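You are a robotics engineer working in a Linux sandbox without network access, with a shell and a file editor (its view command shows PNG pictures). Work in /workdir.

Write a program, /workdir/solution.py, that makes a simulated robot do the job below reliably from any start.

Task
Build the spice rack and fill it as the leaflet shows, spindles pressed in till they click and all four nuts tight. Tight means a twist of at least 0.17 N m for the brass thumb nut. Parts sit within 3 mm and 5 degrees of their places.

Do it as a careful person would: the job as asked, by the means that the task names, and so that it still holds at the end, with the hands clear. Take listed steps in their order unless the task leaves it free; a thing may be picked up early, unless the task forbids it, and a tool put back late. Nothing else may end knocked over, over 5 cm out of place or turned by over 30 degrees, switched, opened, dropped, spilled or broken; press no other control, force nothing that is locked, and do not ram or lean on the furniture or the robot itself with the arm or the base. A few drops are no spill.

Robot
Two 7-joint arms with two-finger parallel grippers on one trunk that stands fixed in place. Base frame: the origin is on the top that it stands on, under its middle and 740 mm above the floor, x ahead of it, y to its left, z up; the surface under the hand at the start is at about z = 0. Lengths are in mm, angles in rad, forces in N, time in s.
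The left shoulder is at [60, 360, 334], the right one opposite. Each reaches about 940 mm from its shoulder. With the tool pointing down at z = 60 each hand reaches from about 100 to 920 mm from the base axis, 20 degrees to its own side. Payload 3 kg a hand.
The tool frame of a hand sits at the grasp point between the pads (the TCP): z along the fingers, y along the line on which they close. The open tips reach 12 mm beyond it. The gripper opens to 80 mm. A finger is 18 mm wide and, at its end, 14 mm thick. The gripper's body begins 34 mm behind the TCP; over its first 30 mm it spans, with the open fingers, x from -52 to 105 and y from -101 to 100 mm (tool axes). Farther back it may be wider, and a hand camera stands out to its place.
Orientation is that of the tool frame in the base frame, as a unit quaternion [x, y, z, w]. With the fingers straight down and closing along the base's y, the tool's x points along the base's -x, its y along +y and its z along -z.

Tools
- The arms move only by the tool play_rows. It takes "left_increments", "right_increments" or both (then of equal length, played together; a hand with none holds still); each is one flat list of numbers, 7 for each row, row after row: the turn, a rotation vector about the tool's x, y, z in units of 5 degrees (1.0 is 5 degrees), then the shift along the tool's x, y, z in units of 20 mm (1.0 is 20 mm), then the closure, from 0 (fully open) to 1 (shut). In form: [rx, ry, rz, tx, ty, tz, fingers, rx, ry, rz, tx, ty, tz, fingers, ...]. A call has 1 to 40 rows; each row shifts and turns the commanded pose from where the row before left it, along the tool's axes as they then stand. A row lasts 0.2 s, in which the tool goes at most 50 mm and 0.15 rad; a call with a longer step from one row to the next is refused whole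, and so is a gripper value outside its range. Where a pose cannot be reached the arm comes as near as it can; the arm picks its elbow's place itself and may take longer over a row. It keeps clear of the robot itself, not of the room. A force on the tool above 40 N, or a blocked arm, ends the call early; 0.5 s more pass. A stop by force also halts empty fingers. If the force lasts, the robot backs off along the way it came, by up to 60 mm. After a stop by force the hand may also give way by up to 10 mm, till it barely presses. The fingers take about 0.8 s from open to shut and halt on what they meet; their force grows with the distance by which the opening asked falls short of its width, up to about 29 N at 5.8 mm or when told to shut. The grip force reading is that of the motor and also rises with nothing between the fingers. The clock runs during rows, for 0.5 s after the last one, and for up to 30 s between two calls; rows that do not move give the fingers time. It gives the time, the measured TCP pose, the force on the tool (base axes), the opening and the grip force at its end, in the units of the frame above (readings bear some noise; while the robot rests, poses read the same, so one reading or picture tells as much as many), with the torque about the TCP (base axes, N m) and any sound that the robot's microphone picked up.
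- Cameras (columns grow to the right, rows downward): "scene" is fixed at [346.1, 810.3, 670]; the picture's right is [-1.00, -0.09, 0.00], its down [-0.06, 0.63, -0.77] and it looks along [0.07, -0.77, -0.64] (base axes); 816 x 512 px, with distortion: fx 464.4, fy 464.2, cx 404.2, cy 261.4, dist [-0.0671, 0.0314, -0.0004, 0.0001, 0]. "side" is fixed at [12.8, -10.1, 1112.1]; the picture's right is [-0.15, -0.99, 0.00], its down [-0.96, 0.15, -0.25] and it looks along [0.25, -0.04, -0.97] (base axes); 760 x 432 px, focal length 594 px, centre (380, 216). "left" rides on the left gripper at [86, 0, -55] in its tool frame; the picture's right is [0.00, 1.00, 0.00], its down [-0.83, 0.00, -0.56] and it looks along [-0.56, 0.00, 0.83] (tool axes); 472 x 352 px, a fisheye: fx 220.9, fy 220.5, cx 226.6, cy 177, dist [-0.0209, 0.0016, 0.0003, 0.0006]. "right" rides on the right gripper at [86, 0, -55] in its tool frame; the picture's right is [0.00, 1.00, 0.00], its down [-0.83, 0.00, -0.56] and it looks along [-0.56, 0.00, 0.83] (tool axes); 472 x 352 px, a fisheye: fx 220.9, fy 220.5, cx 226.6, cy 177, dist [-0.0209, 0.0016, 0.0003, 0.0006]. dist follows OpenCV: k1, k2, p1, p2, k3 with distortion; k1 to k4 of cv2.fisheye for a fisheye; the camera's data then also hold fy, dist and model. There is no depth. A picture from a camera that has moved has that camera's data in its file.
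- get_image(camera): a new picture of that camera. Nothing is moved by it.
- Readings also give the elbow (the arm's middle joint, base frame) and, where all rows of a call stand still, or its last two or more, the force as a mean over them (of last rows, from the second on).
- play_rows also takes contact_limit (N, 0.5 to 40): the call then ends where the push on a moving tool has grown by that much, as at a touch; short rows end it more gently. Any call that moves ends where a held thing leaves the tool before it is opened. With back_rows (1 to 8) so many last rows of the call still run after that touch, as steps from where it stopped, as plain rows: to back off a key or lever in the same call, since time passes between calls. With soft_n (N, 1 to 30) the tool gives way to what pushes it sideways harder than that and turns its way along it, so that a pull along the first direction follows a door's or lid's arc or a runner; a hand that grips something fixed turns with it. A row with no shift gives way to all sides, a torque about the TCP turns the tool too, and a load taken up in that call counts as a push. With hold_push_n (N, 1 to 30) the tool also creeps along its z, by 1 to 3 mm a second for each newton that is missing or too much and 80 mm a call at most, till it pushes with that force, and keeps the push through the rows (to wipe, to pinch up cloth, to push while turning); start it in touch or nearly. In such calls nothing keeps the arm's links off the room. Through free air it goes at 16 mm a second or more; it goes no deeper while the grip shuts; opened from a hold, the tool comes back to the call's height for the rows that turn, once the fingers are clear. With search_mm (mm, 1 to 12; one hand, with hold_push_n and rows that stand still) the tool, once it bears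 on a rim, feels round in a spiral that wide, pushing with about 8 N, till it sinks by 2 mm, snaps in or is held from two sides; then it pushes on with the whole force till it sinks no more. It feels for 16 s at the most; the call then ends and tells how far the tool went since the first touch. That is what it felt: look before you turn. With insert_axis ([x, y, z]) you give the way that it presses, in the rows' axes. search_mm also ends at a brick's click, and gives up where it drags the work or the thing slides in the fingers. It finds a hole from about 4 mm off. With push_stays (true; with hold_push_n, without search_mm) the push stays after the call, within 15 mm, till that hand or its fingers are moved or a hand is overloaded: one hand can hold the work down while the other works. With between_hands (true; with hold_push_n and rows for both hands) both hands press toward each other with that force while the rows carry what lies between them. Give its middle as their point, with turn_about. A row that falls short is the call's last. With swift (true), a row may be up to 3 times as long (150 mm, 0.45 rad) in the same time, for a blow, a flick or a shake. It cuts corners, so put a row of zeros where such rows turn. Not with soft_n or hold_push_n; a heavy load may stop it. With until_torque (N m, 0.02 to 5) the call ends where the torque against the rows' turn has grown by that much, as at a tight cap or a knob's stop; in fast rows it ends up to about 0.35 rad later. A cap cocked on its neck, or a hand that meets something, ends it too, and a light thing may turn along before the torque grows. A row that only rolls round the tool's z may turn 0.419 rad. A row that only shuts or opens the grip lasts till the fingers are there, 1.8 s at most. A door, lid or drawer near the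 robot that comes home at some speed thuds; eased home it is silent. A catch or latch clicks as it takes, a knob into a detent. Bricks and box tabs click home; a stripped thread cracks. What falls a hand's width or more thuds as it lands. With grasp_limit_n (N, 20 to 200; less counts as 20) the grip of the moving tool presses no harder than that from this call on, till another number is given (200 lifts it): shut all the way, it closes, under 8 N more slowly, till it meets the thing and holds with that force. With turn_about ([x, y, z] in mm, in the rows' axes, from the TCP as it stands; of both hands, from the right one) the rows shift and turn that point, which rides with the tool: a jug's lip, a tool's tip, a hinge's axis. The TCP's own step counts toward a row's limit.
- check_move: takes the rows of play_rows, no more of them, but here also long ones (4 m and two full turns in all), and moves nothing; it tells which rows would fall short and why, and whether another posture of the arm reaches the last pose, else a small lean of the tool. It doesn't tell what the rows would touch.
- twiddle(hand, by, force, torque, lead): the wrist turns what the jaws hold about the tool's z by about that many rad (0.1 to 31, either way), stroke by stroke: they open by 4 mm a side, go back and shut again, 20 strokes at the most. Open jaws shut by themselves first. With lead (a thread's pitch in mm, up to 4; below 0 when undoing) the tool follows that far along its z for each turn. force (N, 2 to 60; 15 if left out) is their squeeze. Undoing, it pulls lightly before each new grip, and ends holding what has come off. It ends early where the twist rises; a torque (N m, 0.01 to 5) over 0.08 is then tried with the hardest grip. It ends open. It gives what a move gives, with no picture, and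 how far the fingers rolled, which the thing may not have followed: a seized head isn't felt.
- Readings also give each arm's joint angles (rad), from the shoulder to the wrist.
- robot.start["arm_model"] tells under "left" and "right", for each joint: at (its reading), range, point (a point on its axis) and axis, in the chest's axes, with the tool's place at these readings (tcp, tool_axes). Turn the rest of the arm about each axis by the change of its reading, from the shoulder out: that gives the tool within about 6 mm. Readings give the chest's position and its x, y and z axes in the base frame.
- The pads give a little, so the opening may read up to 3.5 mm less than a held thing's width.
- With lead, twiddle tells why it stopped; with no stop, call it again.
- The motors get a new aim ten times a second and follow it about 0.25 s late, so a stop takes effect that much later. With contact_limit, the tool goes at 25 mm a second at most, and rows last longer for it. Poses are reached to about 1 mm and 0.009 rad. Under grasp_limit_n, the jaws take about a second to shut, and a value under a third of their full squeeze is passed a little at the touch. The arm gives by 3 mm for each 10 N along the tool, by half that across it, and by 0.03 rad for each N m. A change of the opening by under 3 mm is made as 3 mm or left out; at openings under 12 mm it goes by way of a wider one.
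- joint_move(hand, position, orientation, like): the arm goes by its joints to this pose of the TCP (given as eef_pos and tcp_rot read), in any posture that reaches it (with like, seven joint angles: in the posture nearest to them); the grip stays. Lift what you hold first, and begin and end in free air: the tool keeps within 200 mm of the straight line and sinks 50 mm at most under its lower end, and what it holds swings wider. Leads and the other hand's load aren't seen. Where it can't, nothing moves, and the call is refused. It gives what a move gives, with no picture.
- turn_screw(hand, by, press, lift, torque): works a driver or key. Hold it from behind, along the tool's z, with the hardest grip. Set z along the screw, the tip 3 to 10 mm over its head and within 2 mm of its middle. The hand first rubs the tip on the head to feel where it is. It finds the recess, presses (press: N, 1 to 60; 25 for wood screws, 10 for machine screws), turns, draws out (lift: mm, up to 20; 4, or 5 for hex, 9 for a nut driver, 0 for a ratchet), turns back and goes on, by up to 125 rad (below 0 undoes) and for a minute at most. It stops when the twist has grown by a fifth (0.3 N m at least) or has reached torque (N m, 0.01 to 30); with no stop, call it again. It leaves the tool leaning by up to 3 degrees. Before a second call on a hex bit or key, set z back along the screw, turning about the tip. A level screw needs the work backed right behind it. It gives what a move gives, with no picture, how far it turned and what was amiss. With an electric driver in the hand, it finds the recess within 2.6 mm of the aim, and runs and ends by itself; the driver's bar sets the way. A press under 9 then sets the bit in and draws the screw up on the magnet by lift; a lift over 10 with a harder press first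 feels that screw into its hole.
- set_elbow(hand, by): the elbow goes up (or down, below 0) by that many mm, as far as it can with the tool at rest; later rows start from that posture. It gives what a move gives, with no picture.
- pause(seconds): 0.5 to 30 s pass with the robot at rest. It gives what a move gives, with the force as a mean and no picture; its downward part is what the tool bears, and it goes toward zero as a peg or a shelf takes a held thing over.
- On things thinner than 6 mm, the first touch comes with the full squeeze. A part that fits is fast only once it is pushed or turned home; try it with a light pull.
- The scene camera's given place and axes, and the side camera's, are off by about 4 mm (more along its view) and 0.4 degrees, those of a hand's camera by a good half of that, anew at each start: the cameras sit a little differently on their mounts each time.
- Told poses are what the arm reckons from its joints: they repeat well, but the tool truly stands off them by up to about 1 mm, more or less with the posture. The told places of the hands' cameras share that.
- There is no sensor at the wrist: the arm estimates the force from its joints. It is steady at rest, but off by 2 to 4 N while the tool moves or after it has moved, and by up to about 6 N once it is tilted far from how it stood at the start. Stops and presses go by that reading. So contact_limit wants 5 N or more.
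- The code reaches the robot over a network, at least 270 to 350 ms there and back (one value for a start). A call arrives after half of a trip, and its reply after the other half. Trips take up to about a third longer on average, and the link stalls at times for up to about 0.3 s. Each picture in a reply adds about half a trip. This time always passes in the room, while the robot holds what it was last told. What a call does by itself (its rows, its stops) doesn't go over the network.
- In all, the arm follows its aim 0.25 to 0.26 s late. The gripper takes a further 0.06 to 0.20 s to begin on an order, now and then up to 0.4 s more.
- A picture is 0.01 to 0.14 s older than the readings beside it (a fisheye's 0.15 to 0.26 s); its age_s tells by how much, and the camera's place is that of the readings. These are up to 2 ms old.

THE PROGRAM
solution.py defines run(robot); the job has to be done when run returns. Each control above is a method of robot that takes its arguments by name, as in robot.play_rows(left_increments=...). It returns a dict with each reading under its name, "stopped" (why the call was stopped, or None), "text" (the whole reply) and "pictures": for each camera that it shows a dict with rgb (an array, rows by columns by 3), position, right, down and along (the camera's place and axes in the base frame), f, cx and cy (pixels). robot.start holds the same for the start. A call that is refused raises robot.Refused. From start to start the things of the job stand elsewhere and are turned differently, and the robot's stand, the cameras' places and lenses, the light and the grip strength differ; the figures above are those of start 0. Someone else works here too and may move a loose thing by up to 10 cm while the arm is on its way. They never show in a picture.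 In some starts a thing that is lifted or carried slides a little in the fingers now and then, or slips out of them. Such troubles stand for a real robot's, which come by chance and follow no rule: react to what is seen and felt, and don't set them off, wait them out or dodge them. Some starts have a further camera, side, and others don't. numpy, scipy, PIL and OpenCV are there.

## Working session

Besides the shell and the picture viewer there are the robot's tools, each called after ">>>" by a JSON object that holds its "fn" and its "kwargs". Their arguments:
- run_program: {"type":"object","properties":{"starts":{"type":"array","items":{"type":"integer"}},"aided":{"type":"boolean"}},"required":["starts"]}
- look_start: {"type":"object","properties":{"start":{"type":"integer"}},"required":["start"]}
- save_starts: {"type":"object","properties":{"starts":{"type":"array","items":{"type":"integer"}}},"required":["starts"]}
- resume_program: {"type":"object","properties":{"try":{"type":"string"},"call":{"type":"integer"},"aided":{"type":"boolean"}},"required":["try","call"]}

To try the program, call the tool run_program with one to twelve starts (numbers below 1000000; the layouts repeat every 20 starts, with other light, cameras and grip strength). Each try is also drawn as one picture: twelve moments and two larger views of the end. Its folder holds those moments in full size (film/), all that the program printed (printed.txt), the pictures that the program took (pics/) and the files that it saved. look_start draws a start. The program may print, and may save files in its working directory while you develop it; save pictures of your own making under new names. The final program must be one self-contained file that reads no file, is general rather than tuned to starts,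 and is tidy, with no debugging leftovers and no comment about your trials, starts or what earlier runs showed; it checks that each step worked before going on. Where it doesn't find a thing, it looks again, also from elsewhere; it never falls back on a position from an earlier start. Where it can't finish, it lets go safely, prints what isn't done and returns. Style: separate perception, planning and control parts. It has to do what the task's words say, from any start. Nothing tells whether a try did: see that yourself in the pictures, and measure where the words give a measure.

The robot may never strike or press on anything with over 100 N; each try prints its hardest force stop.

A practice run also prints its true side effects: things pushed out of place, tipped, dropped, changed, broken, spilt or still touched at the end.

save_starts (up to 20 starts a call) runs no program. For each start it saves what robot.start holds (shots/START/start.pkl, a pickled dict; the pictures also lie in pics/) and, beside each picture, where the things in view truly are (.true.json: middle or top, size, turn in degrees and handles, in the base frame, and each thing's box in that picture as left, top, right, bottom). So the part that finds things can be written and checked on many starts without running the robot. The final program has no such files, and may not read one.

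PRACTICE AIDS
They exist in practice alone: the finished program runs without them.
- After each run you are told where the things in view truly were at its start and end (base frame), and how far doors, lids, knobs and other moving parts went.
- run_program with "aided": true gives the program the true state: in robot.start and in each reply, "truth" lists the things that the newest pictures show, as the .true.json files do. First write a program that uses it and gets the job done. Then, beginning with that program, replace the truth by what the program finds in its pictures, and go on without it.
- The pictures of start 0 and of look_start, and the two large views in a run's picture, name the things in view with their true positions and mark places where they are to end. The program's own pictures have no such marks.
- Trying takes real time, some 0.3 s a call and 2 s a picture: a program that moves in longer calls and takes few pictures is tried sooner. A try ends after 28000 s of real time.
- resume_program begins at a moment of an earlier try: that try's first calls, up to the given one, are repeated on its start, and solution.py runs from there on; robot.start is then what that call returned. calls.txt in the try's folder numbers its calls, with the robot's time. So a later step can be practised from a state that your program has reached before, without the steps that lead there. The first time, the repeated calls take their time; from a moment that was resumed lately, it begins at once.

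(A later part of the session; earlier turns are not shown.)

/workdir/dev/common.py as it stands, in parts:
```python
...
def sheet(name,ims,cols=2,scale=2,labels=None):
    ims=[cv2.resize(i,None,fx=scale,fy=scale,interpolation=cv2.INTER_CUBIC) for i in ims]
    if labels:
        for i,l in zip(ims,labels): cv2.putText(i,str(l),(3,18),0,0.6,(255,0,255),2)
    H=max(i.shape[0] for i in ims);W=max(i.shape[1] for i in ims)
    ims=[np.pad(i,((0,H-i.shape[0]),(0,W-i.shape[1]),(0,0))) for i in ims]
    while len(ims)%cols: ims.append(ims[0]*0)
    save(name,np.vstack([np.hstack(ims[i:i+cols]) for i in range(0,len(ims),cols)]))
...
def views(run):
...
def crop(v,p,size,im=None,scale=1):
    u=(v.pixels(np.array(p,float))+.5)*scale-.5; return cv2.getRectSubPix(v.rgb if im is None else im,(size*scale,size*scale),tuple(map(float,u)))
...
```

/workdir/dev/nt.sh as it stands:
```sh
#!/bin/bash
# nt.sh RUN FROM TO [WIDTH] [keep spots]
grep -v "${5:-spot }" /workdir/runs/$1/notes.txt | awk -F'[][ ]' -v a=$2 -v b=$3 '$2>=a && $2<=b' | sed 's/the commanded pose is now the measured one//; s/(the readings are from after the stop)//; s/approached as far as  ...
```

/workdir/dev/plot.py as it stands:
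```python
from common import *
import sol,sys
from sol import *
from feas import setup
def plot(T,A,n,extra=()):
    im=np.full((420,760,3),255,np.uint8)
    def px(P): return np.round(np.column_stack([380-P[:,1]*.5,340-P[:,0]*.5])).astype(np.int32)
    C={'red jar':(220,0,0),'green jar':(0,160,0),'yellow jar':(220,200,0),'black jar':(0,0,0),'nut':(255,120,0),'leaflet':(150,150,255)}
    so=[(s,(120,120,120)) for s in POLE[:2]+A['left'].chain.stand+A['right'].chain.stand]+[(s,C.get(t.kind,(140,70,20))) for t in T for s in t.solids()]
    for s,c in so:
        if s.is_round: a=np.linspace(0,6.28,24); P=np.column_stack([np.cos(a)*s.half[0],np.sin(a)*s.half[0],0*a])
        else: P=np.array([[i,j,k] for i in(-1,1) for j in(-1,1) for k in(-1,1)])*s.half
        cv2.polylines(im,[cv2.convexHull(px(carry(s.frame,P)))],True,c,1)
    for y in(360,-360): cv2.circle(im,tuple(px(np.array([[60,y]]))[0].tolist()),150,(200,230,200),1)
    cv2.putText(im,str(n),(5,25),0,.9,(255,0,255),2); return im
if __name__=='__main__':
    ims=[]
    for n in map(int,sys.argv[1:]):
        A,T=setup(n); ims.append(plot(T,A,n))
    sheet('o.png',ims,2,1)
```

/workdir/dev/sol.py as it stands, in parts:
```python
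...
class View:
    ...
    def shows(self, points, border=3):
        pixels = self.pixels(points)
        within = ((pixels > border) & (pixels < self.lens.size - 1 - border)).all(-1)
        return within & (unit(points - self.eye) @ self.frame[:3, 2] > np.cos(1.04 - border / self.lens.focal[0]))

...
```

```bash
cd /workdir; dev/nt.sh 046_start180 140 200; echo ------; dev/nt.sh 046_start203 400 445; cat dev/u1.py dev/t1.py dev/resume.py
```

```text
[142 301s] REFUSED joint_move it found no way there; nothing moved
[144 306s] REFUSED joint_move it found no way there; nothing moved
[149 318s] grip 12.6 miss [ 1. -0.2 0.5]
[152 322s] REFUSED joint_move it found no way there; nothing moved
[154 332s] REFUSED joint_move it found no way there; nothing moved
[156 340s] joint_move: stopped (left hand): the held thing left the tool; 
[157 342s] SETBACK the left arm did not get there: stopped (left hand): the held thing left the tool; 
[158 343s] spindle by left cost 1.1 stance 0 tilt 0.0>0.0 x 0
[161 347s] REFUSED joint_move it found no way there; nothing moved
[163 351s] REFUSED joint_move it found no way there; nothing moved
[164 352s] play_rows: left hand out of reach, : row 1 (row 1: the arm would meet the other arm; short by 10.0 mm and 0.017 rad)
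[165 353s] SETBACK a pose was out of reach of the left arm
[165 353s] spindle by left cost 1.8 stance 0 tilt 0.4>0.4 x 0
[173 370s] grip 0.0
[173 370s] SETBACK the jaws did not close on the spindle
[199 411s] areas [(1, -71, 236), (2, -80, 233)]
[199 411s] SETBACK no hand gets the spindle to its place
[199 411s] Traceback (most recent call last):
------
[400 1310s] twiddle: rolled: 0.035 | strokes: 2 | stopped: torque
[401 1312s] nut by left cost 0.8 stance 0 tilt 0.1>0.1 x 0 to [ 360. -220.]
[413 1338s] areas [(0, 0, 905), (0, 0, 913), (1, -45, 825), (1, 4, 811), (2, -45, 832), (2, 7, 801), (3, -90, 816), (3, 0, 829)]
[413 1338s] hole -0.06
[416 1348s] grip 19.9 miss [ 0.1 -0. 0. ]
[418 1351s] play_rows: stopped in row 5 (left hand): the held thing left the tool; 
[418 1351s] SETBACK the left arm did not get there: stopped in row 5 (left hand): the held thing left the tool; 
[443 1392s] areas [(0, 179, 149), (1, 165, 142), (2, 179, 149), (3, 89, 149)]
[443 1392s] SETBACK no hand gets the nut to its place
[443 1392s] Traceback (most recent call last):
from common import *
import sol,sys
from plot import plot
ims=[]
for a in sys.argv[1:]:
    run,call=a.split('@'); J=job_at(run,int(call))
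    ims.append(plot([t for t in J.bench.things if not t.missing],{'left':J.arms[0],'right':J.arms[1]},a))
    print([(t.kind,np.round(t.frame[:2,3]).tolist()) for t in J.bench.things if t.kind=='nut'])
sheet('o.png',ims,2,1)
import sys; from common import *; import sol
ims=[]
for a in sys.argv[1:]:
    run,call=a.split('@'); B,vs,t,A=state(run,int(call))
    for v in vs[-2:]:
        ims.append(crop(v,t.solids()[0].frame[:3,3],150,wire(v,t.solids()),3))
sheet('o.png',ims,cols=2 if len(ims)<5 else 4,scale=1 if len(ims)<5 else .7)

def _resume(run_name, call, most=None):
    import pickle
    def stream(f):
        out = []; f = open(f, 'rb')
        while True:
            try: out.append(pickle.load(f))
            except Exception: return out
    items = stream(f'/workdir/runs/{run_name}/log.stream'); st = items[0]
    recs = [r for r in stream(f'/workdir/runs/{run_name}/states.stream') if r[1] != 'load']
    cams = {i + 1: it[1]['camera'] for i, it in enumerate(items[1:]) if it[0] == 'get_image'}
    init = Job.__init__
    def __init__(self, robot):
        now = robot.start; robot.start = st; init(self, robot)
        self.arms[0].readings.update({k: v for k, v in now.items() if k.startswith(('left_', 'right_'))})
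        for a in self.arms: a.aim = a.tool; a.closure = 1 - a.opening / 80
        B = self.bench; B.things = []
        for r in recs:
            if r[0] <= call and r[5]:
                name = cams[max(c for c in cams if c <= r[0])]
                a = [a for a in self.arms if a.name == name][0]; a.lens.error = r[5][-1][0]; a.lens.is_calibrated = True
        rec = [r for r in recs if r[0] <= call][-1]
        for k, p, s, m, f, fl in rec[4]:
            t = {'leaflet': B.leaflet, 'shelf': B.shelf, 'holder': B.holder}.get(k) or next((x for x in B.landmarks if x.kind == k), None) or Thing(k)
            t.place, t.missing, t.fitted, t.fallen = p, m, f, fl
            t.support = {'shelf': B.shelf, 'holder': B.holder}.get(s); B.things.append(t)
            if s == 'shelf' and f: t.seat = min((x for x in self.seats if x.kind == k), key=lambda x: np.linalg.norm(x.place[:3, 3] - p[:3, 3]))
        if 'FIXUP' in globals(): FIXUP(self)
    def work(self):
        for _ in range(most or 30):
            if self.undone(): self.do_step(self.undone()[0])
    Job.__init__, Job.work = __init__, work
```

```bash
cd /workdir/dev; OMP_NUM_THREADS=1 python3 u1.py 046_start180@199 046_start203@443; cp o.png o1.png; ls ../runs/046_start180 ../runs/046_start180/film; sed -n 150,175p ../runs/046_start180/calls.txt | cut -c1-200
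```

```text
[('nut', [195.0, 93.0]), ('nut', [433.0, 59.0]), ('nut', [328.0, 169.0]), ('nut', [365.0, 78.0])]
[('nut', [274.0, -104.0]), ('nut', [350.0, -97.0]), ('nut', [326.0, 156.0]), ('nut', [244.0, -67.0])]
../runs/046_start180:
calls.txt
film
film.png
log.stream
notes.txt
pics
printed.txt
solution.py
states.stream

../runs/046_start180/film:
00_0s.png
01_22s.png
02_38s.png
03_63s.png
04_106s.png
05_125s.png
06_166s.png
07_198s.png
08_246s.png
09_310s.png
10_370s.png
11_450s.png
150 340.3 s joint_move
151 341.5 s joint_move
152 342.9 s play_rows
153 345.5 s joint_move
154 347.2 s joint_move
155 350.8 s play_rows
156 352.1 s play_rows
157 353.2 s joint_move
158 356.8 s joint_move
159 358.0 s joint_move
160 358.3 s get_image
161 361.0 s joint_move
162 361.4 s get_image
163 363.2 s play_rows
164 368.2 s play_rows
165 369.6 s play_rows
166 371.1 s play_rows
167 372.9 s play_rows
168 376.4 s joint_move
169 378.6 s joint_move
170 379.0 s get_image
171 381.3 s joint_move
172 381.6 s get_image
173 383.7 s joint_move
174 384.0 s get_image
175 386.5 s joint_move
```

View /workdir/dev/o1.png

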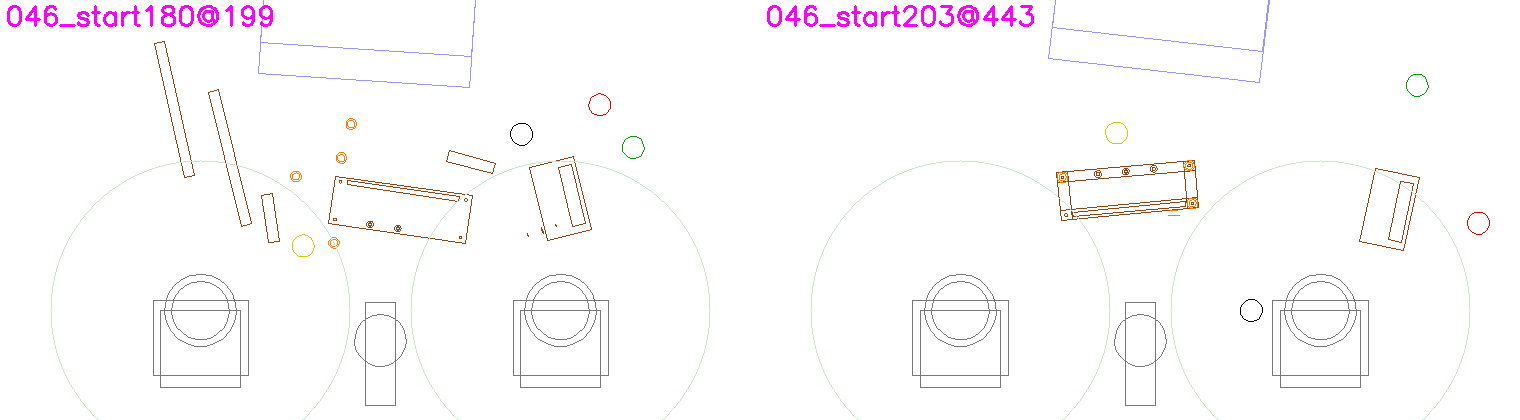

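```bash
cd /workdir/dev; cat common.py; cat ../runs/046_start180/notes.txt | sed -n 1,200p | cut -c1-170 | tail -40
```

```text
import pickle, json, glob, numpy as np, cv2
from PIL import Image
def load(s): return pickle.load(open(f'/workdir/shots/{s}/start.pkl','rb'))
def truth(s):
    T={}
    for f in glob.glob(f'/workdir/shots/{s}/pics/*.true.json'):
        for t in json.load(open(f))['things']:
            T[(t['name'],tuple(t['centre']))]=t
    return sorted(T.values(),key=lambda t:t['name'])
def save(name,img,scale=1):
    if scale!=1: img=cv2.resize(img,None,fx=scale,fy=scale,interpolation=cv2.INTER_CUBIC)
    Image.fromarray(np.ascontiguousarray(img).astype(np.uint8)).save('/workdir/dev/'+name)
import os
def pic(run,n):
    f=sorted(glob.glob(f'/workdir/runs/{run}*/pics/{n:03d}_*.png'))[0] if isinstance(n,int) else glob.glob(f'/workdir/runs/{run}*/pics/{n}.png')[0]
    d=json.load(open(f[:-4]+'.json')); d={k:(np.array(v) if isinstance(v,list) else v) for k,v in d.items()}
    d['rgb']=np.array(Image.open(f).convert('RGB')); return d
def sheet(name,ims,cols=2,scale=2,labels=None):
    ims=[cv2.resize(i,None,fx=scale,fy=scale,interpolation=cv2.INTER_CUBIC) for i in ims]
    if labels:
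        for i,l in zip(ims,labels): cv2.putText(i,str(l),(3,18),0,0.6,(255,0,255),2)
    H=max(i.shape[0] for i in ims);W=max(i.shape[1] for i in ims)
    ims=[np.pad(i,((0,H-i.shape[0]),(0,W-i.shape[1]),(0,0))) for i in ims]
    while len(ims)%cols: ims.append(ims[0]*0)
    save(name,np.vstack([np.hstack(ims[i:i+cols]) for i in range(0,len(ims),cols)]))
def project(c,P):
    P=np.asarray(P,float)-c['position']
    x,y,z=P@c['right'],P@c['down'],P@c['along']
    if c.get('model')=='fisheye':
        r=np.hypot(x,y)+1e-12; th=np.arctan2(r,z); k=c['dist']; t2=th*th
        s=th*(1+t2*(k[0]+t2*(k[1]+t2*(k[2]+t2*k[3]))))/r
        a,b=x*s,y*s
    else:
        a,b=x/z,y/z
        if 'dist' in c:
            k1,k2,p1,p2,k3=c['dist']; r2=a*a+b*b; m=1+r2*(k1+r2*(k2+r2*k3))
            a,b=a*m+2*p1*a*b+p2*(r2+2*a*a), b*m+p1*(r2+2*b*b)+2*p2*a*b
    return np.stack([c['cx']+c['f']*a,c['cy']+c.get('fy',c['f'])*b],-1)
def plane(c,o,u,v,ur,vr,res):
    U,V=np.meshgrid(np.arange(ur[0],ur[1],res),np.arange(vr[1],vr[0],-res))
    P=np.array(o)+U[...,None]*np.array(u)+V[...,None]*np.array(v)
    q=project(c,P).astype(np.float32)
    return cv2.remap(c['rgb'],q[...,0],q[...,1],cv2.INTER_CUBIC)
def top(c,x,y,yaw,z,ur,vr,res,grid=10):
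    a=np.radians(yaw); im=plane(c,[x,y,z],[np.cos(a),np.sin(a),0],[-np.sin(a),np.cos(a),0],ur,vr,res)
    if grid:
      for u in range(int(np.ceil(ur[0]/grid))*grid,ur[1],grid):
        for v in range(int(np.ceil(vr[0]/grid))*grid,vr[1],grid):
            cv2.circle(im,(int(round((u-ur[0])/res)),int(round((vr[1]-v)/res))),2 if u==0 or v==0 else 1,(0,0,255),-1)
    return im
from scipy.optimize import least_squares
def tri(obs):
    r=least_squares(lambda P:np.concatenate([project(c,P)-np.array(u) for c,u in obs]),[300,0,50.])
    return np.round(r.x,1),np.round(np.abs(r.fun).max(),1)
def onz(c,u,z):
    r=least_squares(lambda P:project(c,[P[0],P[1],z])-np.array(u),c['position'][:2]+c['along'][:2]*100); return np.round(r.x,1)
def stream(f):
    out=[]; f=open(f,'rb')
    while True:
        try: out.append(pickle.load(f))
        except Exception: return out
def log(run):
    if os.path.exists(f'/workdir/runs/{run}/log.stream'): o=stream(f'/workdir/runs/{run}/log.stream'); return o[0],o[1:]
    return pickle.load(open((glob.glob(f'/workdir/runs/{run}/log.pkl') or glob.glob(f'/workdir/runs/{run}*/log.pkl'))[0],'rb'))
def pics(run):
    return [list(r['pictures'].values())[0] for n,k,r in log(run)[1] if n=='get_image']
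def views(run):
    import sol
    st,items=log(run); rd=dict(st)
    class R: start=st
    A={h:sol.Arm(R,h,rd) for h in('left','right')}; V=[]; A['left'].other=A['right']; A['right'].other=A['left']
    for i,(n,k,r) in enumerate(items):
        if isinstance(r,str): continue
        rd.update(r)
        if n=='get_image' and k['camera'] in A:
            a=A[k['camera']]; v=sol.View(r['pictures'][a.name],a.lens,a.tool,a.opening,np.concatenate([a.body()[:(a.chain.links<=3).sum()],a.other.body()])); v.name=a.name; v.call=i+1; v.truth=r.get('truth'); V.append(v)
    return V,A,st
def draw(v,solids,others=(),scale=2,reach=3):
    import sol
    im=cv2.resize(v.rgb,None,fx=scale,fy=scale,interpolation=cv2.INTER_CUBIC)
    e=sol.Edges(v,list(solids),list(others)+v.hand(loaded=False),reach,{})
    m=e.misses(np.eye(4),None)
    for p,f,d in zip(v.pixels(e.points),e.found,m):
        cv2.circle(im,tuple(np.round((p+.5)*scale-.5).astype(int).tolist()),1,(0,255,0) if f and abs(d)<1.2 else (255,0,0) if f else (0,0,255),-1)
    return im
def rect(v,F,ur,vr,res,grid=10):
    "picture on the plane xy of frame F"
    import sol
    U,W=np.meshgrid(np.arange(ur[0],ur[1],res),np.arange(vr[1],vr[0],-res))
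    q=v.pixels(sol.carry(F,np.stack([U,W,0*U],-1))).astype(np.float32)
    im=cv2.remap(v.rgb,q[...,0],q[...,1],cv2.INTER_CUBIC)
    for u in range(int(np.ceil(ur[0]/grid))*grid,int(ur[1]),grid):
        for w in range(int(np.ceil(vr[0]/grid))*grid,int(vr[1]),grid):
            cv2.circle(im,(int(round((u-ur[0])/res)),int(round((vr[1]-w)/res))),2 if u==0 or w==0 else 1,(0,0,255),-1)
    return im
def fitdims(make,p0,views,others=(),rounds=4,reach=(6,3,2,2)):
    "make(p)->solids; fits p by edges"
    import sol
    p=np.array(p0,float)
    for r in reach:
        S=make(p); E=[]
        for v in views:
            for i,s in enumerate(S):
                if s.colour is None: continue
                rest=[sol.Solid(x.frame,x.half,x.is_round,None) if j!=i else x for j,x in enumerate(S)]
                e=sol.Edges(v,rest,list(others)+v.hand(),r,{}); E.append((i,e,s.local(e.points)/s.half))
        def res(q):
            S=make(q)
            return np.concatenate([(e.places-(e.normals*e.view.pixels(sol.carry(S[i].frame,l*S[i].half))).sum(1))[e.found] for i,e,l in E]+[(q-p0)*.02])
        o=least_squares(res,p,loss='cauchy',f_scale=r/4); p=o.x
    return np.round(p,2),round(float(np.median(np.abs(o.fun))),2)
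def calibrated(run,S0,last=27):
    import sol
    V,A,st=views(run)
    for h in A:
        vs=[v for v in V if v.name==h and v.call<last and v.eye[2]<300]
        A[h].shelf=sol.Fit(sol.SHAPES['shelf'],S0,vs,[],sol.STANDING,(10,6,3,2,2),calibrate=True).frame
    return {v.call:v for v in V},A
NAMES={'rack shelf board':'shelf','gallery spindle':'spindle','brass thumb nut':'nut','paprika jar':'red jar','turmeric jar':'yellow jar','oregano jar':'green jar','pepper jar':'black jar'}
def true_things(s):
    import sol
    out=[]
    for t in truth(s%20):
        k=NAMES.get(t['name'],t['name'])
        out.append(sol.Thing(k,sol.on_table(*t['centre'][:2],np.radians(t['yaw']+(90 if k=='end board' else 0)),t['foot_top_z'][0])))
        if k=='back board': out.append(sol.Thing('holder',out[-1].frame@sol.shift(z=-16)))
    return out
def state(run,call):
    "bench and views as they were at a follow_up/take_stock after the call"
    import sol
    V,A,st=views(run); rec=[r for r in stream(f'/workdir/runs/{run}/states.stream') if r[0]==call and r[1]!='load'][-1]
    B=sol.Bench(sol.POLE+A['left'].chain.stand+A['right'].chain.stand); B.things=[]
    for k,p,s,m,f,*fl in rec[4]:
        t={'leaflet':B.leaflet,'shelf':B.shelf,'holder':B.holder}.get(k) or sol.Thing(k); t.place,t.missing,t.fitted=p,m,f; t.fallen=bool(fl and fl[0])
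        t.support={'shelf':B.shelf,'holder':B.holder}.get(s); B.things.append(t)
    vs=[v for v in V if v.call<=call][-rec[2]:]
    for v,(e,l) in zip(vs,rec[5]): v.lens.error=e; v.lens.is_calibrated=abs(e[0,3])>0; v.load=[sol.Solid(*x) for x in l]
    return B,vs,(B.things[rec[3]] if rec[3] is not None else None),A
def crop(v,p,size,im=None,scale=1):
    u=(v.pixels(np.array(p,float))+.5)*scale-.5; return cv2.getRectSubPix(v.rgb if im is None else im,(size*scale,size*scale),tuple(map(float,u)))
def wire(v,solids,scale=3,im=None,col=(0,255,0)):
    import sol
    if im is None: im=cv2.resize(v.rgb,None,fx=scale,fy=scale,interpolation=cv2.INTER_CUBIC)
    for s in solids:
        P,_=sol.rim_of(s,v.eye,1.2)
        for p in v.pixels(P): cv2.circle(im,tuple(np.round((p+.5)*scale-.5).astype(int).tolist()),0,col,-1)
    return im
def states(run,tag='follow'):
    "yields (call, bench, views, target, arms) for each recorded state"
    import sol
    V,A,st=views(run)
    for rec in stream(f'/workdir/runs/{run}/states.stream'):
        if rec[1]!=tag: continue
        B=sol.Bench(sol.POLE+A['left'].chain.stand+A['right'].chain.stand); B.things=[]
        for row in rec[4]:
            k,p,s,m,f=row[:5]
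            t={'leaflet':B.leaflet,'shelf':B.shelf,'holder':B.holder}.get(k) or sol.Thing(k); t.place,t.missing,t.fitted=p,m,f
            t.fallen=len(row)>5 and row[5]
            t.support={'shelf':B.shelf,'holder':B.holder}.get(s); B.things.append(t)
        vs=[v for v in V if v.call<=rec[0]][-rec[2]:]
        for v,(e,l) in zip(vs,rec[5]): v.lens.error=e; v.lens.is_calibrated=abs(e[0,3])>0; v.load=[sol.Solid(*x) for x in l]
        yield rec[0],B,vs,(B.things[rec[3]] if rec[3] is not None else None),A
def error(thing,vs):
    "true minus believed, in the thing's axes; yaw; true tilt"
    import sol
    kind,frame=thing.kind,thing.frame
    if kind=='holder': kind,frame='back board',frame@sol.shift(z=16)
    T=[t for v in vs[::-1] for t in v.truth or [] if NAMES.get(t['name'],t['name'])==kind]
    if not T: return None
    t=min(T,key=lambda t:np.linalg.norm(frame[:2,3]-t['centre'][:2]))
    d=(t['yaw']+90*(kind=='end board')-np.degrees(sol.yaw_of(frame))+90)%180-90
    e=(np.array(t['centre'])-frame[:3,3])@frame[:3,:3]
    return np.array([e[0],e[1],0 if sol.SHAPES[kind][0].is_round else d]) if np.hypot(*e[:2])<110 else None
def job_at(run,call):
    "a Job with the bench of the last recorded state up to the call"
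    import sol
    st=pickle.load(open(f'/workdir/runs/{run}/log.stream','rb'))
    rec=[r for r in stream(f'/workdir/runs/{run}/states.stream') if r[0]<=call and r[1]!='load'][-1]
    class R: start=st
    J=sol.Job(R); B=J.bench; B.things=[]
    for row in rec[4]:
        kk,p,s,m,f=row[:5]
        t={'leaflet':B.leaflet,'shelf':B.shelf,'holder':B.holder}.get(kk) or sol.Thing(kk); t.place,t.missing,t.fitted=p,m,f
        t.support={'shelf':B.shelf,'holder':B.holder}.get(s); B.things.append(t)
    return J
[156 340s]     joint_move: stopped (left hand): the held thing left the tool; the commanded pose is now the measured one
[157 342s] SETBACK the left arm did not get there: stopped (left hand): the held thing left the tool; the commanded pose is now the measured one
[158 343s] spindle by left cost 1.1 stance 0 tilt 0.0>0.0 x 0
[161 347s] REFUSED joint_move it found no way there; nothing moved
[163 351s] REFUSED joint_move it found no way there; nothing moved
[164 352s]     play_rows: left hand out of reach, approached as far as the arm can: row 1 (row 1: the arm would meet the other arm; short by 10.0 mm and 0.017 rad)
[165 353s] SETBACK a pose was out of reach of the left arm
[165 353s] spindle by left cost 1.8 stance 0 tilt 0.4>0.4 x 0
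[170 361s]   spot holder 0 0.57 0.70 [ 290. -383.]
[170 361s]   spot holder 0 0.44 0.44 [ 305. -380.]
[170 361s]   spot holder 0 0.56 0.70 [ 290. -383.]
[173 370s]   grip 0.0
[173 370s] SETBACK the jaws did not close on the spindle
[199 411s]   spot spindle 1 0.54 0.58 [ 210. -290.]
[199 411s]   spot spindle 2 0.55 0.78 [ 223. -358.]
[199 411s]   areas [(1, -71, 236), (2, -80, 233)]
[199 411s] SETBACK no hand gets the spindle to its place
[199 411s] SETBACK no hand gets the spindle to its place
[199 411s] SETBACK no hand gets the spindle to its place
[199 411s] SETBACK no hand gets the spindle to its place
[199 411s] Traceback (most recent call last):
  File "solution.py", line 2674, in run
    job.work()
    ~~~~~~~~^^
  File "solution.py", line 2659, in work
    self.do_step(self.undone()[0])
    ~~~~~~~~~~~~^^^^^^^^^^^^^^^^^^
  File "solution.py", line 2647, in do_step
    self.persist(lambda: self.fill(seat))
    ~~~~~~~~~~~~^^^^^^^^^^^^^^^^^^^^^^^^^
  File "solution.py", line 2553, in persist
    if step():
       ~~~~^^
  File "solution.py", line 2647, in <lambda>
    self.persist(lambda: self.fill(seat))
                         ~~~~~~~~~^^^^^^
  File "solution.py", line 2638, in fill
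    raise Setback(f'no hand gets the {seat.kind} to its place')
<run_path>.Setback: no hand gets the spindle to its place
```

```bash
cd /workdir; cat src/c2_search.py
```

```text
# ======================================================================================================
# Perception: searching the table
# ======================================================================================================

CELL = 4.0
WHOLE_TABLE = ((-90, 690), (-780, 780))


class Search:
    """Maps of where some views show things standing on the table, with what is known already left out.

    A spot lies under a thing only if the whole column over it has the thing's colour, so that even a
    single view gives a footprint.
    """

    def __init__(self, views, fixed, area=WHOLE_TABLE):
        self.views = views
        self.grid = np.stack(np.meshgrid(*(np.arange(*span, CELL) for span in area)), -1)
        self.sight = {view: view.sight(view.hand(4.0) + fixed, view.limbs) for view in views}
        self.unexplained = {view: np.ones_like(self.sight[view], bool) for view in views}
        self.rays, self.images = {}, {}

    def leave_out(self, solids):
        for view in self.views:
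            sight = view.sight(solids)
            self.sight[view] = np.minimum(self.sight[view], sight)
            self.unexplained[view] &= sight == FAR

    def _slice(self, view, z, colour):
        """For the grid at a height: whether the view can tell, the colour's likeness and the table's."""
        if (view, z) not in self.rays:
            points = np.dstack([self.grid, np.full(self.grid.shape[:2], z)])
            pixels = np.clip(np.round(view.pixels(points)), 0, view.lens.size - 1)
            self.rays[view, z] = ((pixels[..., 1] * view.lens.size[0] + pixels[..., 0]).astype(np.int32),
                                  np.linalg.norm(points - view.eye, axis=-1).astype(np.int16))
        for name in (colour, 'table'):
            if (view, name) not in self.images:
                self.images[view, name] = view.likeness(name)
        pixels, distances = self.rays[view, z]
        seen = self.sight[view].take(pixels) > distances
        if colour == 'warm':
            seen &= self.unexplained[view].take(pixels)
        return seen, self.images[view, colour].take(pixels), seen * self.images[view, 'table'].take(pixels)

    def footprints(self, colour, low, high):
        """Near 1 where the colour fills the heights from low to high, near -1 on bare table."""
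        heights = sorted({round(z) for z in np.linspace(low, high, 2 + int((high - low) / 25))})
        total, weight = 0.0, 0.03
        for view in self.views:
            seen, like, bare = zip(*(self._slice(view, z, colour) for z in heights))
            seen, like, bare = np.min(seen, 0), np.min(like, 0), np.max(bare, 0)
            nearness = np.float32(300) / self.rays[view, heights[0]][1]
            nearness *= nearness * nearness
            total = total + nearness * (seen * like - bare)
            weight = weight + nearness * np.maximum(seen, bare)
        return (total / weight).astype(np.float32)

    def peaks(self, scores, count, spacing):
        """The indices of the highest scores that lie at least the spacing apart."""
        scores, found = scores.copy(), []
        for _ in range(count):
            found.append(np.unravel_index(scores.argmax(), scores.shape))
            scores[np.linalg.norm(self.grid - self.grid[found[-1]], axis=-1) < spacing] = -np.inf
        return found

    def candidates(self, shape, count, widest_yaw, before=None):
        """The likeliest poses of a shape on the table, and last the one it had before, each with a score up to 1."""
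        bulk = [solid for solid in shape if solid.extent[0] * solid.extent[1] > 70] or shape[:1]
        solids = [solid for solid in bulk if solid.colour]
        spans = [s.frame[2, 3] + (s.half[0] * np.array([0.2, 0.6]) if s.is_round and not is_upright(s.frame)
                                  else (s.extent[2] - 2) * np.array([-1, 1])) for s in solids]
        maps = [self.footprints(solid.colour, *span) for solid, span in zip(solids, spans)]
        ground = self.footprints(solids[0].colour, 2, np.max(spans))
        reach = max(np.linalg.norm(solid.frame[:2, 3]) + np.linalg.norm(solid.extent[:2]) for solid in bulk)
        steps = CELL * np.arange(-int(reach / CELL) - 5, int(reach / CELL) + 6)
        spots = np.stack([*np.meshgrid(steps, steps), np.zeros((len(steps),) * 2)], -1)
        turns = 0 if all(s.is_round and is_upright(s.frame) for s in solids) else int(widest_yaw * (reach + 13) / 7)
        yaws = (0 if before is None else yaw_of(before)) + np.arange(-turns, max(turns, 1)) * widest_yaw / max(turns, 1)

        def mean_over(area, values):
            return cv2.filter2D(values, -1, (area / area.sum()).astype(np.float32), borderType=cv2.BORDER_CONSTANT)

        scores = []
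        for yaw in yaws:
            turned = carry(turn(z=-yaw), spots)
            distances = {solid: solid.distance(turned + (0, 0, solid.frame[2, 3])) for solid in bulk}
            cores = [distances[solid] < -min(4, 0.4 * solid.extent[:2].min()) for solid in solids]
            inside = np.average(list(map(mean_over, cores, maps)), 0, [core.sum() ** 0.5 for core in cores])
            around = -mean_over(np.abs(np.min(list(distances.values()), 0) - 8) < 5, ground)
            scores.append(np.minimum(inside, (inside + 2 * around) / 3))
        best, which = np.max(scores, 0), np.argmax(scores, 0)
        offers = [(best[i], on_table(*self.grid[i], yaws[which[i]])) for i in self.peaks(best, count, 20)]
        if before is not None:
            offers.append((scores[turns].flat[np.linalg.norm(self.grid - before[:2, 3], axis=-1).argmin()], before))
        return offers

    def _jar_pattern(self, colour, frames):
        """How plainly the views show a lying jar at each frame: its lid's colour, and its label's dark edges."""
        angles = np.linspace(-1.2, 1.2, 5)
        normals = np.column_stack([-np.cos(angles), np.sin(angles), 0 * angles])
        lid_edge_label = np.array([(79.5, 88.5), (25.5, 53.5), (31, 48)])
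        rings = 22 * normals + np.multiply.outer(lid_edge_label, (0, 0, 1))[:, :, None]
        points = np.einsum('fij,kraj->kfrai', frames[:, :3, :3], rings) + frames[:, None, None, :3, 3]
        normals = (normals @ frames[:, :3, :3].transpose(0, 2, 1))[:, None]
        total, weight = np.zeros((2, len(frames), 2)), 0.3
        for view in self.views:
            if view.shows(points[0, 0, 0, 2], -30):
                ranges, pixels = np.linalg.norm(view.eye - points, axis=-1), view.pixels(points)
                facing = ((view.eye - points) * normals).sum(-1) > 0.2 * ranges
                seen = facing & (sample(self.sight[view], pixels) > ranges)
                seen = np.array([seen[0], seen[1] & seen[2]]) * (300 / ranges[:2]) ** 3
                edge, label = sample(view.relative()[..., 2].copy(), pixels[1:])
                total += (seen * [sample(view.likeness(colour), pixels[0]), label - edge]).sum(-1)
                weight = weight + seen.sum(-1)
        return (0.7, 0.8) @ (total / weight).mean(-1)

    def lying_jars(self, colour, count):
        """The likeliest footings of a jar that lies, each with a score up to about 1."""
        lids, offers = cv2.blur(self.footprints(colour, 26, 35), (3, 3)), []
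        for peak in self.peaks(lids, count, 30):
            lid = on_table(*self.grid[peak])
            for step, yaws in ((4, np.arange(-24, 24) * np.pi / 24), (1.5, np.arange(-4, 5) * 0.025)):
                steps = step * np.arange(-3, 4)
                near = np.array([lid @ on_table(*offset) for offset in itertools.product(steps, steps, yaws)])
                scores = self._jar_pattern(colour, near @ shift(-38) @ STANCES[f'{colour} jar'][ON_END])
                lid = near[scores.argmax()]
            offers.append((scores.max(), lid @ shift(-38)))
        return sorted(offers, key=lambda offer: -offer[0])

    def diagram(self):
        """A score, the leaflet's pose, and the colours of its row of jar lids from left to right."""
        height, pitch = DIAGRAM_DISCS[0, 2], DIAGRAM_DISCS[1, 0] - DIAGRAM_DISCS[0, 0]
        maps = {colour: cv2.GaussianBlur(self.footprints(colour, height, height), (0, 0), 1.2) for colour in COLOURS}
        best = (-np.inf, None, None)
        for red, green in itertools.product(*(self.peaks(maps[colour], 8, 25) for colour in ('red', 'green'))):
            for order in itertools.permutations(COLOURS):
                step = (self.grid[green] - self.grid[red]) / (order.index('green') - order.index('red'))
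                row = self.grid[red] + np.outer(np.arange(4) - order.index('red'), step)
                facing = step[0] * row[0, 1] > step[1] * row[0, 0]
                if facing and abs(np.linalg.norm(step) - pitch) < 7:
                    cells = (row[:, None, None] - self.grid[0, 0]) / CELL
                    score = np.mean([sample(maps[colour], cell)[0, 0] for colour, cell in zip(order, cells)])
                    if score > best[0]:
                        middle = on_table(*row.mean(0), np.arctan2(step[1], step[0]))
                        best = (score, middle @ shift(*-DIAGRAM_DISCS.mean(0)[:2]), order)
        return best


def darkness(views, frame, spots, plain_spots, others):
    """By how much some spots of a part look darker than others that pair with them, as a logarithm."""
    total, weight = 0.0, 1e-30
    points = carry(frame, [spots, plain_spots])
    for view in views:
        ranges = np.linalg.norm(points[0] - view.eye, axis=-1)
        weights = view.sees(points, others).all(0) * ((view.eye[2] - points[0, :, 2]) / ranges ** 2) ** 4
        values = np.log(sample(view.relative()[..., 0].copy(), view.pixels(points)) + 0.05)
        total, weight = total + weights @ (values[1] - values[0]), weight + weights.sum()
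    return total / weight


def explained_area(views, solids, others):
    """How many pixels show wood or brass where a thing's solids would show it, less those that do not."""
    total, middle = 0.0, np.mean([solid.frame[:3, 3] for solid in solids], 0)
    for view in views:
        reach = int(90 * view.lens.focal[0] / np.linalg.norm(middle - view.eye))
        pixels = np.round(view.pixels(middle)) + np.mgrid[-reach:reach, -reach:reach].reshape(2, -1).T
        rays = view.lens.rays(pixels) @ view.frame[:3, :3].T
        kept = np.isfinite(nearest_hit(view.eye, rays, solids)) & view.shows(view.eye + rays)
        kept[kept] = np.isinf(nearest_hit(view.eye, rays[kept], others + view.hand()))
        columns, rows = pixels[kept].astype(int).T
        total += (2 * view.likeness('warm')[rows, columns] - 1).sum()
    return total


def bare_share(views, solid, others):
    """The share of a solid's top in whose place the views show bare table."""
    spans = np.maximum(solid.half[:2] * (0.7 if solid.is_round else 1) - 4, 0)
    grid = np.meshgrid(*(np.linspace(-span, span, int(span / 6) + 2) for span in spans), solid.half[2] - 3)
    points = carry(solid.frame, np.stack(grid, -1).reshape(-1, 3))
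    total, weight = 0.0, 0.2
    for view in views:
        seen = view.sees(points, others) * np.minimum(250 / np.linalg.norm(points - view.eye, axis=1), 1) ** 3
        if seen.any():
            total += (seen * sample(view.likeness('table'), view.pixels(points)[None])[0]).mean()
            weight += seen.mean()
    return total / weight


def loose_spindle(views, support, others):
    """A score and the pose on a support at which the views most plainly show a spindle, standing or lying.

    Wood on wood shows as a band that is lighter or warmer than both of its flanks. A band that recurs at
    the pitch of the pockets counts as the support's own.
    """
    slab, pitch = support.shape[0], 20
    step = (POCKET_X[1] - POCKET_X[0]) / pitch
    grid = np.meshgrid(*(np.arange(-half, half, step) for half in slab.half[:2]), slab.half[2])
    spots = np.stack(grid, -1) + slab.frame[:3, 3]
    frames = [np.eye(4)] + [turn(z=yaw) @ STANCES['spindle'][ON_END] for yaw in np.arange(24) * np.pi / 24]
    total, weight = np.zeros((2, len(frames), *spots.shape[:2]))
    for view in views:
        red, _, blue = cv2.split(np.log(view.relative()))
        free = (view.sight(view.hand(4.0) + others, view.limbs) == FAR).astype(np.float32)
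        for index, frame in enumerate(frames):
            points = carry(support.frame, spots + carry(frame, [(0, 0, z) for z in range(13, 56, 7)]))
            across, pixels = np.cross(unit(points - view.eye), (support.frame @ frame)[:3, 2]), view.pixels(points)
            band, flanks = pixels + np.multiply.outer([(-3, 3), (-9, 9)], view.pixels(points + unit(across)) - pixels)
            rise = sum(np.maximum(sample(image, band) - sample(image, flanks), 0) for image in (red, red - blue))
            share = sample(free, flanks).min(0) * np.linalg.norm(across, axis=-1)
            total[index] += (share * np.minimum(rise.min(0), 0.4)).sum(-1)
            weight[index] += share.sum(-1)
    scores = total / (weight + 5)
    beside = np.pad(scores[1:], ((0, 0), (0, 0), (pitch, pitch)))
    scores[1:] -= 0.5 * np.maximum(beside[..., :-2 * pitch], beside[..., 2 * pitch:])
    index, row, column = np.unravel_index(scores.argmax(), scores.shape)
    return scores.max(), shift(*spots[row, column, 0]) @ frames[index]


class Bench:
    """What is believed about the things on the table, kept up to date from views."""

    def __init__(self, fixed):
        self.fixed, self.jar_order = fixed, None
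        self.leaflet, self.shelf, self.holder = Thing('leaflet'), Thing('shelf'), Thing('holder')
        self.landmarks = [self.leaflet, *(Thing(f'{colour} jar') for colour in COLOURS), self.shelf]
        self.things = [*self.landmarks, self.holder, Thing('back board', shift(z=16), self.holder),
                       *(Thing('spindle', shift(x, 48, 6), self.holder) for x in (-50, 0, 50)),
                       *map(Thing, ['grooved rail', 'bored rail'] + 2 * ['end board'] + 4 * ['nut'])]

    def of(self, kind):
        return [thing for thing in self.things if thing.kind == kind]

    def missing(self):
        return [thing for thing in self.things if thing.missing]

    def loose(self):
        """The parts that stand on the table by themselves."""
        return [thing for thing in self.things if thing.support is None and not thing.missing
                and thing not in (self.leaflet, self.shelf, self.holder)]

    def solids(self, *without):
        """The solids of all things in known places, but for some things and what they support."""
        return [solid for thing in self.things if not thing.root.missing and thing not in without
                and thing.root not in without for solid in thing.solids()]

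    def surroundings(self, *without):
        """The same solids, and those of the robot's base."""
        return self.fixed + self.solids(*without)

    def outline(self, thing, frame):
        """The shape of a thing together with what it supports, and with the marks that tell it when it lies."""
        marks = [] if is_upright(frame) else STRIPES.get(thing.kind, [])
        borne = [solid.moved(part.place) for part in self.things if part.support is thing for solid in part.shape]
        return thing.shape + marks + borne

    def fit(self, thing, frame, views, reaches=(8, 4, 2, 2), **options):
        freedom = STANDING_ROUND if thing.shape[0].is_round and is_upright(frame) else STANDING
        return Fit(self.outline(thing, frame), frame, views, self.surroundings(thing), freedom, reaches, **options)

    def refine(self, things, views, least_share=0.5):
        for thing in things:
            fit = self.fit(thing, thing.frame, views, (3, 2))
            if fit.share > least_share and fit.count > 15:
                thing.place = fit.frame

    def calibrate(self, views):
        """Corrects the seat of one hand's camera, and the shelf's place, from views all round the shelf."""
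        lens = views[0].lens
        fit = self.fit(self.shelf, self.shelf.frame, views, (10, 6, 3, 2, 2), calibrate=True)
        note(f'calibrated {np.round(fit.values[6:], 1)} {fit.share:.2f}', 2)
        lens.is_calibrated = fit.share > 0.5
        if lens.is_calibrated:
            self.shelf.place = fit.frame
        else:
            lens.error = np.eye(4)

    def bareness(self, thing, views):
        return bare_share(views, thing.solids()[0], self.surroundings(thing))

    def take_stock(self, views, wanted):
        """Searches the whole table for those of the wanted things that are missing, or are not in their places."""
        for thing in self.loose():
            thing.missing = thing in wanted and self.bareness(thing, views) > 0.6
        search = Search(views, self.fixed)
        search.leave_out(self.solids())
        for thing in [thing for thing in wanted if thing.missing]:
            thing.fallen = thing.place is not None and len(STANCES[thing.kind]) > 1
            if thing is self.leaflet:
                score, frame, self.jar_order = search.diagram()
                note(f'leaflet {score:.2f} {self.jar_order}', 2)
                if score > 0.45:
                    thing.place, thing.missing = self.fit(thing, frame, views).frame, False
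            else:
                self._spot(thing, search, (4, 2, 2))
            if not thing.missing:
                search.leave_out([s for part in self.things if part.root is thing for s in part.solids()])

    def _spot(self, thing, search, reaches):
        """Takes the best of the places and stances that a search offers for a thing, if it is good enough."""
        before, was, found = None, UPRIGHT, []
        if thing.place is not None:
            before, was = thing.footing, thing.stance
        least_share = 0.3 if all(view.lens.is_calibrated for view in search.views) else 0.05
        widest_yaw = np.pi if thing is self.holder and before is None else np.pi / 2
        for index in range(len(STANCES[thing.kind])) if thing.fallen else [was]:
            stance, lying_jar = STANCES[thing.kind][index], thing.kind in JARS and index != UPRIGHT
            if lying_jar:
                offers = search.lying_jars(thing.shape[0].colour, 3)
            else:
                shape = [solid.moved(stance) for solid in self.outline(thing, stance)]
                offers = search.candidates(shape, 3, widest_yaw, before)
            for score, frame in offers:
                if score > max(0.35, offers[0][0] - 0.15) or frame is before and score > 0:
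                    fit = self.fit(thing, frame @ stance, search.views, reaches)
                    merit = score + 0.6 * fit.share + 0.15 * (frame is before and index == was)
                    note(f'  spot {thing.kind} {index} {score:.2f} {fit.share:.2f} {np.round(fit.frame[:2, 3])}', 3)
                    if merit > 0.75 and (fit.share > least_share or fit.count < 15 or lying_jar):
                        found.append((merit, fit.frame))
        rivals = [frame for _, frame in found] + ([thing.place] if was != UPRIGHT else [])
        if found:
            thing.place, thing.missing = max(found, key=lambda pair: pair[0])[1], False
        if found and thing.fallen and thing.kind not in JARS:
            middle, others = thing.solids()[0].frame[:3, 3], self.surroundings(thing)
            rivals = [frame for frame in rivals if np.linalg.norm((frame @ thing.shape[0].frame)[:3, 3] - middle) < 30]
            areas = [explained_area(search.views, [s.moved(frame) for s in thing.shape], others) for frame in rivals]
            note(f'  areas {[(Thing(thing.kind, f).stance, int(np.degrees(yaw_of(Thing(thing.kind, f).footing))), int(a)) for f, a in zip(rivals, areas)]}', 3)
            thing.place = rivals[np.argmax(areas)]

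    def spot_on_supports(self, spindle, views_of):
        """Takes the likeliest place for a missing spindle that the close views of each support offer."""
        best = 0.15
        for support, views in views_of.items():
            others = [solid for thing in self.things if not thing.root.missing
                      for solid in thing.solids()[thing is support:]]
            score, place = loose_spindle(views, support, self.fixed + others)
            note(f'  loose on {support.kind} {score:.2f} {np.round(place[:3, 3])} {np.round(place[:3, 2], 2)}', 2)
            if score > best:
                best, spindle.place, spindle.support = score, place, support
                spindle.missing, spindle.fallen = False, True

    def tell_apart(self, shelf_views, views):
        """Settles on which side of the shelf the groove lies, and which rail is the bored one."""
        side = [(x, STUD_Y, SHELF_TOP) for x in (-100, -84, -28, 28, 84, 100)]
        other_side = np.multiply(side, (1, -1, 1))
        groove = darkness(shelf_views, self.shelf.frame, side, other_side, self.surroundings(self.shelf))
        if groove < 0:
            self.shelf.place = self.shelf.place @ turn(z=np.pi)
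        rails = sorted(self.of('grooved rail') + self.of('bored rail'), key=lambda rail: self.holes(rail, views))
        rails[0].kind, rails[1].kind = 'grooved rail', 'bored rail'
        note(f'groove {groove:.2f} holes {np.round([self.holes(r, views) for r in rails], 2)}', 2)

    def holes(self, rail, views):
        """How plainly a rail shows the three holes of the bored one."""
        spots = [(x, 0, 10) for x in SPINDLE_X]
        return darkness(views, rail.frame, spots, np.add(spots, (20, 0, 0)), self.surroundings(rail))

    def groove_way(self, rail, views):
        """The direction in which the groove of a rail on its edge faces; the first of the views is from the side."""
        footing = self.fit(rail, rail.footing @ RAIL_ON_ITS_EDGE, views).frame @ inverse(RAIL_ON_ITS_EDGE)
        side = np.sign(carry(inverse(footing), views[0].eye)[1])
        middle, *margins = ([(x, 5 * side, z) for x in range(-100, 101, 10)] for z in (10, 3, 17))
        dip = min(darkness(views[:1], footing, middle, margin, self.surroundings(rail)) for margin in margins)
        note(f'  dip {dip:.2f} side {side * footing[:2, 1]}', 2)
        return footing[:3, 1] * (side if dip > 0.1 else -side)

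    def examine(self, thing, views):
        """Settles from close by what the look at the whole left open about a part that is to be taken."""
        if thing.kind == 'back board' and thing.support is self.holder:
            along_slot = (6, 0.7, 0, 0, 0, 0.5)
            fit = Fit(thing.shape, thing.frame, views, self.surroundings(thing), along_slot, pivot=thing.frame)
            note(f'  board {np.round(fit.values[[0, 1, 5]], 1)} {fit.share:.2f}', 3)
            thing.place = inverse(self.holder.frame) @ fit.frame
        elif thing.kind == 'nut' and thing.support is None:
            turned = self.fit(thing, thing.footing @ STANCES['nut'][UPSIDE_DOWN], views).frame
            rim = [(7, 0, 0), (0, 7, 0), (-7, 0, 0), (0, -7, 0)]
            hole = darkness(views, turned, np.multiply(rim, 0.15), rim, self.surroundings(thing))
            note(f'  hole {hole:.2f}', 3)
            if hole > 0.5:
                thing.place, thing.fallen = turned, False
            elif thing.stance == UPSIDE_DOWN:
                thing.place = thing.footing

    def follow_up(self, views, target, point=None):
        """Finds the target anew near its place, and checks the things round a point; gives those that are gone."""
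        bareness = {target: 1.0} if target else {}
        near = []
        for thing in self.things if point is not None else ():
            if thing.support is None and not thing.missing and thing not in (self.leaflet, target):
                distance = thing.solids()[0].distance(point)
                share = self.bareness(thing, views) if distance < 230 else 0
                if share > 0.25:
                    bareness[thing] = share
                elif distance < 130:
                    near.append(thing)
        for thing in bareness:
            thing.missing = True
        for thing, share in bareness.items():
            reach = 130 + np.linalg.norm(thing.solids()[0].extent[:2])
            search = Search(views, self.fixed, [(middle - reach, middle + reach) for middle in thing.place[:2, 3]])
            search.leave_out(self.solids())
            stance = thing.stance
            self._spot(thing, search, (8, 4, 2, 2))
            thing.fallen &= thing.stance == stance
            thing.missing &= bool(share > 0.6)
        self.refine(near, views, 0.7)
        return [thing for thing in bareness if thing.missing]

    def place_in_hand(self, thing, views):
        """Where a held part sits in the tool frame, if it has plainly slid down or swung; else None."""
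        down = -thing.place[:3, 2]
        pivot = pose(rotation=np.column_stack([np.cross((0, 1, 0), down), (0, 1, 0), down]))
        swings = 0.5 if thing.kind == 'nut' or 'jar' in thing.kind else 10
        others = self.surroundings()
        still = Fit(thing.shape, thing.place, views, others, np.full(6, 0.02), (2,), pivot, in_hand=True)
        for guess in (0.0,) if thing.shape[0].is_round else (0.0, 0.15, -0.15, 0.3, -0.3):
            fit = Fit(thing.shape, pivot @ turn(y=guess) @ inverse(pivot) @ thing.place, views, others,
                      (0.5, 0.5, 8, 0.5, swings, 0.5), (14, 10, 8, 4, 4, 2, 2), pivot, in_hand=True)
            if fit.share > 0.6:
                break
        slid, swung = fit.values[2] - 1.3, guess + fit.values[4] / 100
        note(f'  load z {slid:.1f} pitch {np.degrees(swung):.1f} {still.share:.2f}>{fit.share:.2f} n{fit.count}', 3)
        slid *= slid > (1.8 if 'rail' in thing.kind else 4.2)
        swung *= slid > 0 or abs(swung) > min(3 / thing.shape[0].half[0], 0.13)
        if fit.share > max(0.75, still.share + 0.15) and fit.count > 20 and (slid or swung):
            note('  LOAD MOVED', 2)
            return pivot @ shift(z=slid) @ turn(y=swung) @ inverse(pivot) @ thing.place
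        return None

    def let_fall(self, thing, frame, support, place, seat):
        """A part that fell from the frame is expected at its last place on a support if it hung over that."""
        thing.place, thing.support, thing.seat, thing.fallen = place, support, seat, True
        if support is None or np.linalg.norm(thing.frame[:2, 3] - frame[:2, 3]) > 10:
            thing.place, thing.support, thing.seat = on_table(*frame[:2, 3], yaw_of(frame)), None, None
            thing.missing = True
        self.things.append(thing)

    def not_there(self, thing):
        """The jaws missed a thing: its stance is then in doubt, or, if it was already, that it is on its support."""
        if thing.support and thing.fallen:
            thing.place, thing.support, thing.seat = on_table(*thing.frame[:2, 3], yaw_of(thing.frame)), None, None
            thing.missing = True
        elif thing.support is not self.shelf:
            thing.fallen = len(STANCES[thing.kind]) > 1
```

```bash
cd /workdir/dev; cat > v1.py <<'E'
import sys; from common import *; import sol
run=sys.argv[1]; lo,hi=int(sys.argv[2]),int(sys.argv[3]); p=list(map(float,sys.argv[4:7])); size=int(sys.argv[7]) if len(sys.argv)>7 else 150
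V,A,st=views(run); ims=[];L=[]
for v in V:
    if lo<=v.call<=hi and v.shows(np.array(p,float)):
        ims.append(crop(v,p,size)); L.append(f'{v.call}{v.name[0]}')
sheet('o.png',ims[:12],4,400/size,L)
E
OMP_NUM_THREADS=1 python3 v1.py 046_start180 140 199 230 -330 15 130; cp o.png o1.png; OMP_NUM_THREADS=1 python3 v1.py 046_start203 410 443 250 -66 10 110; cp o.png o2.png
```

```text
(no output)
```

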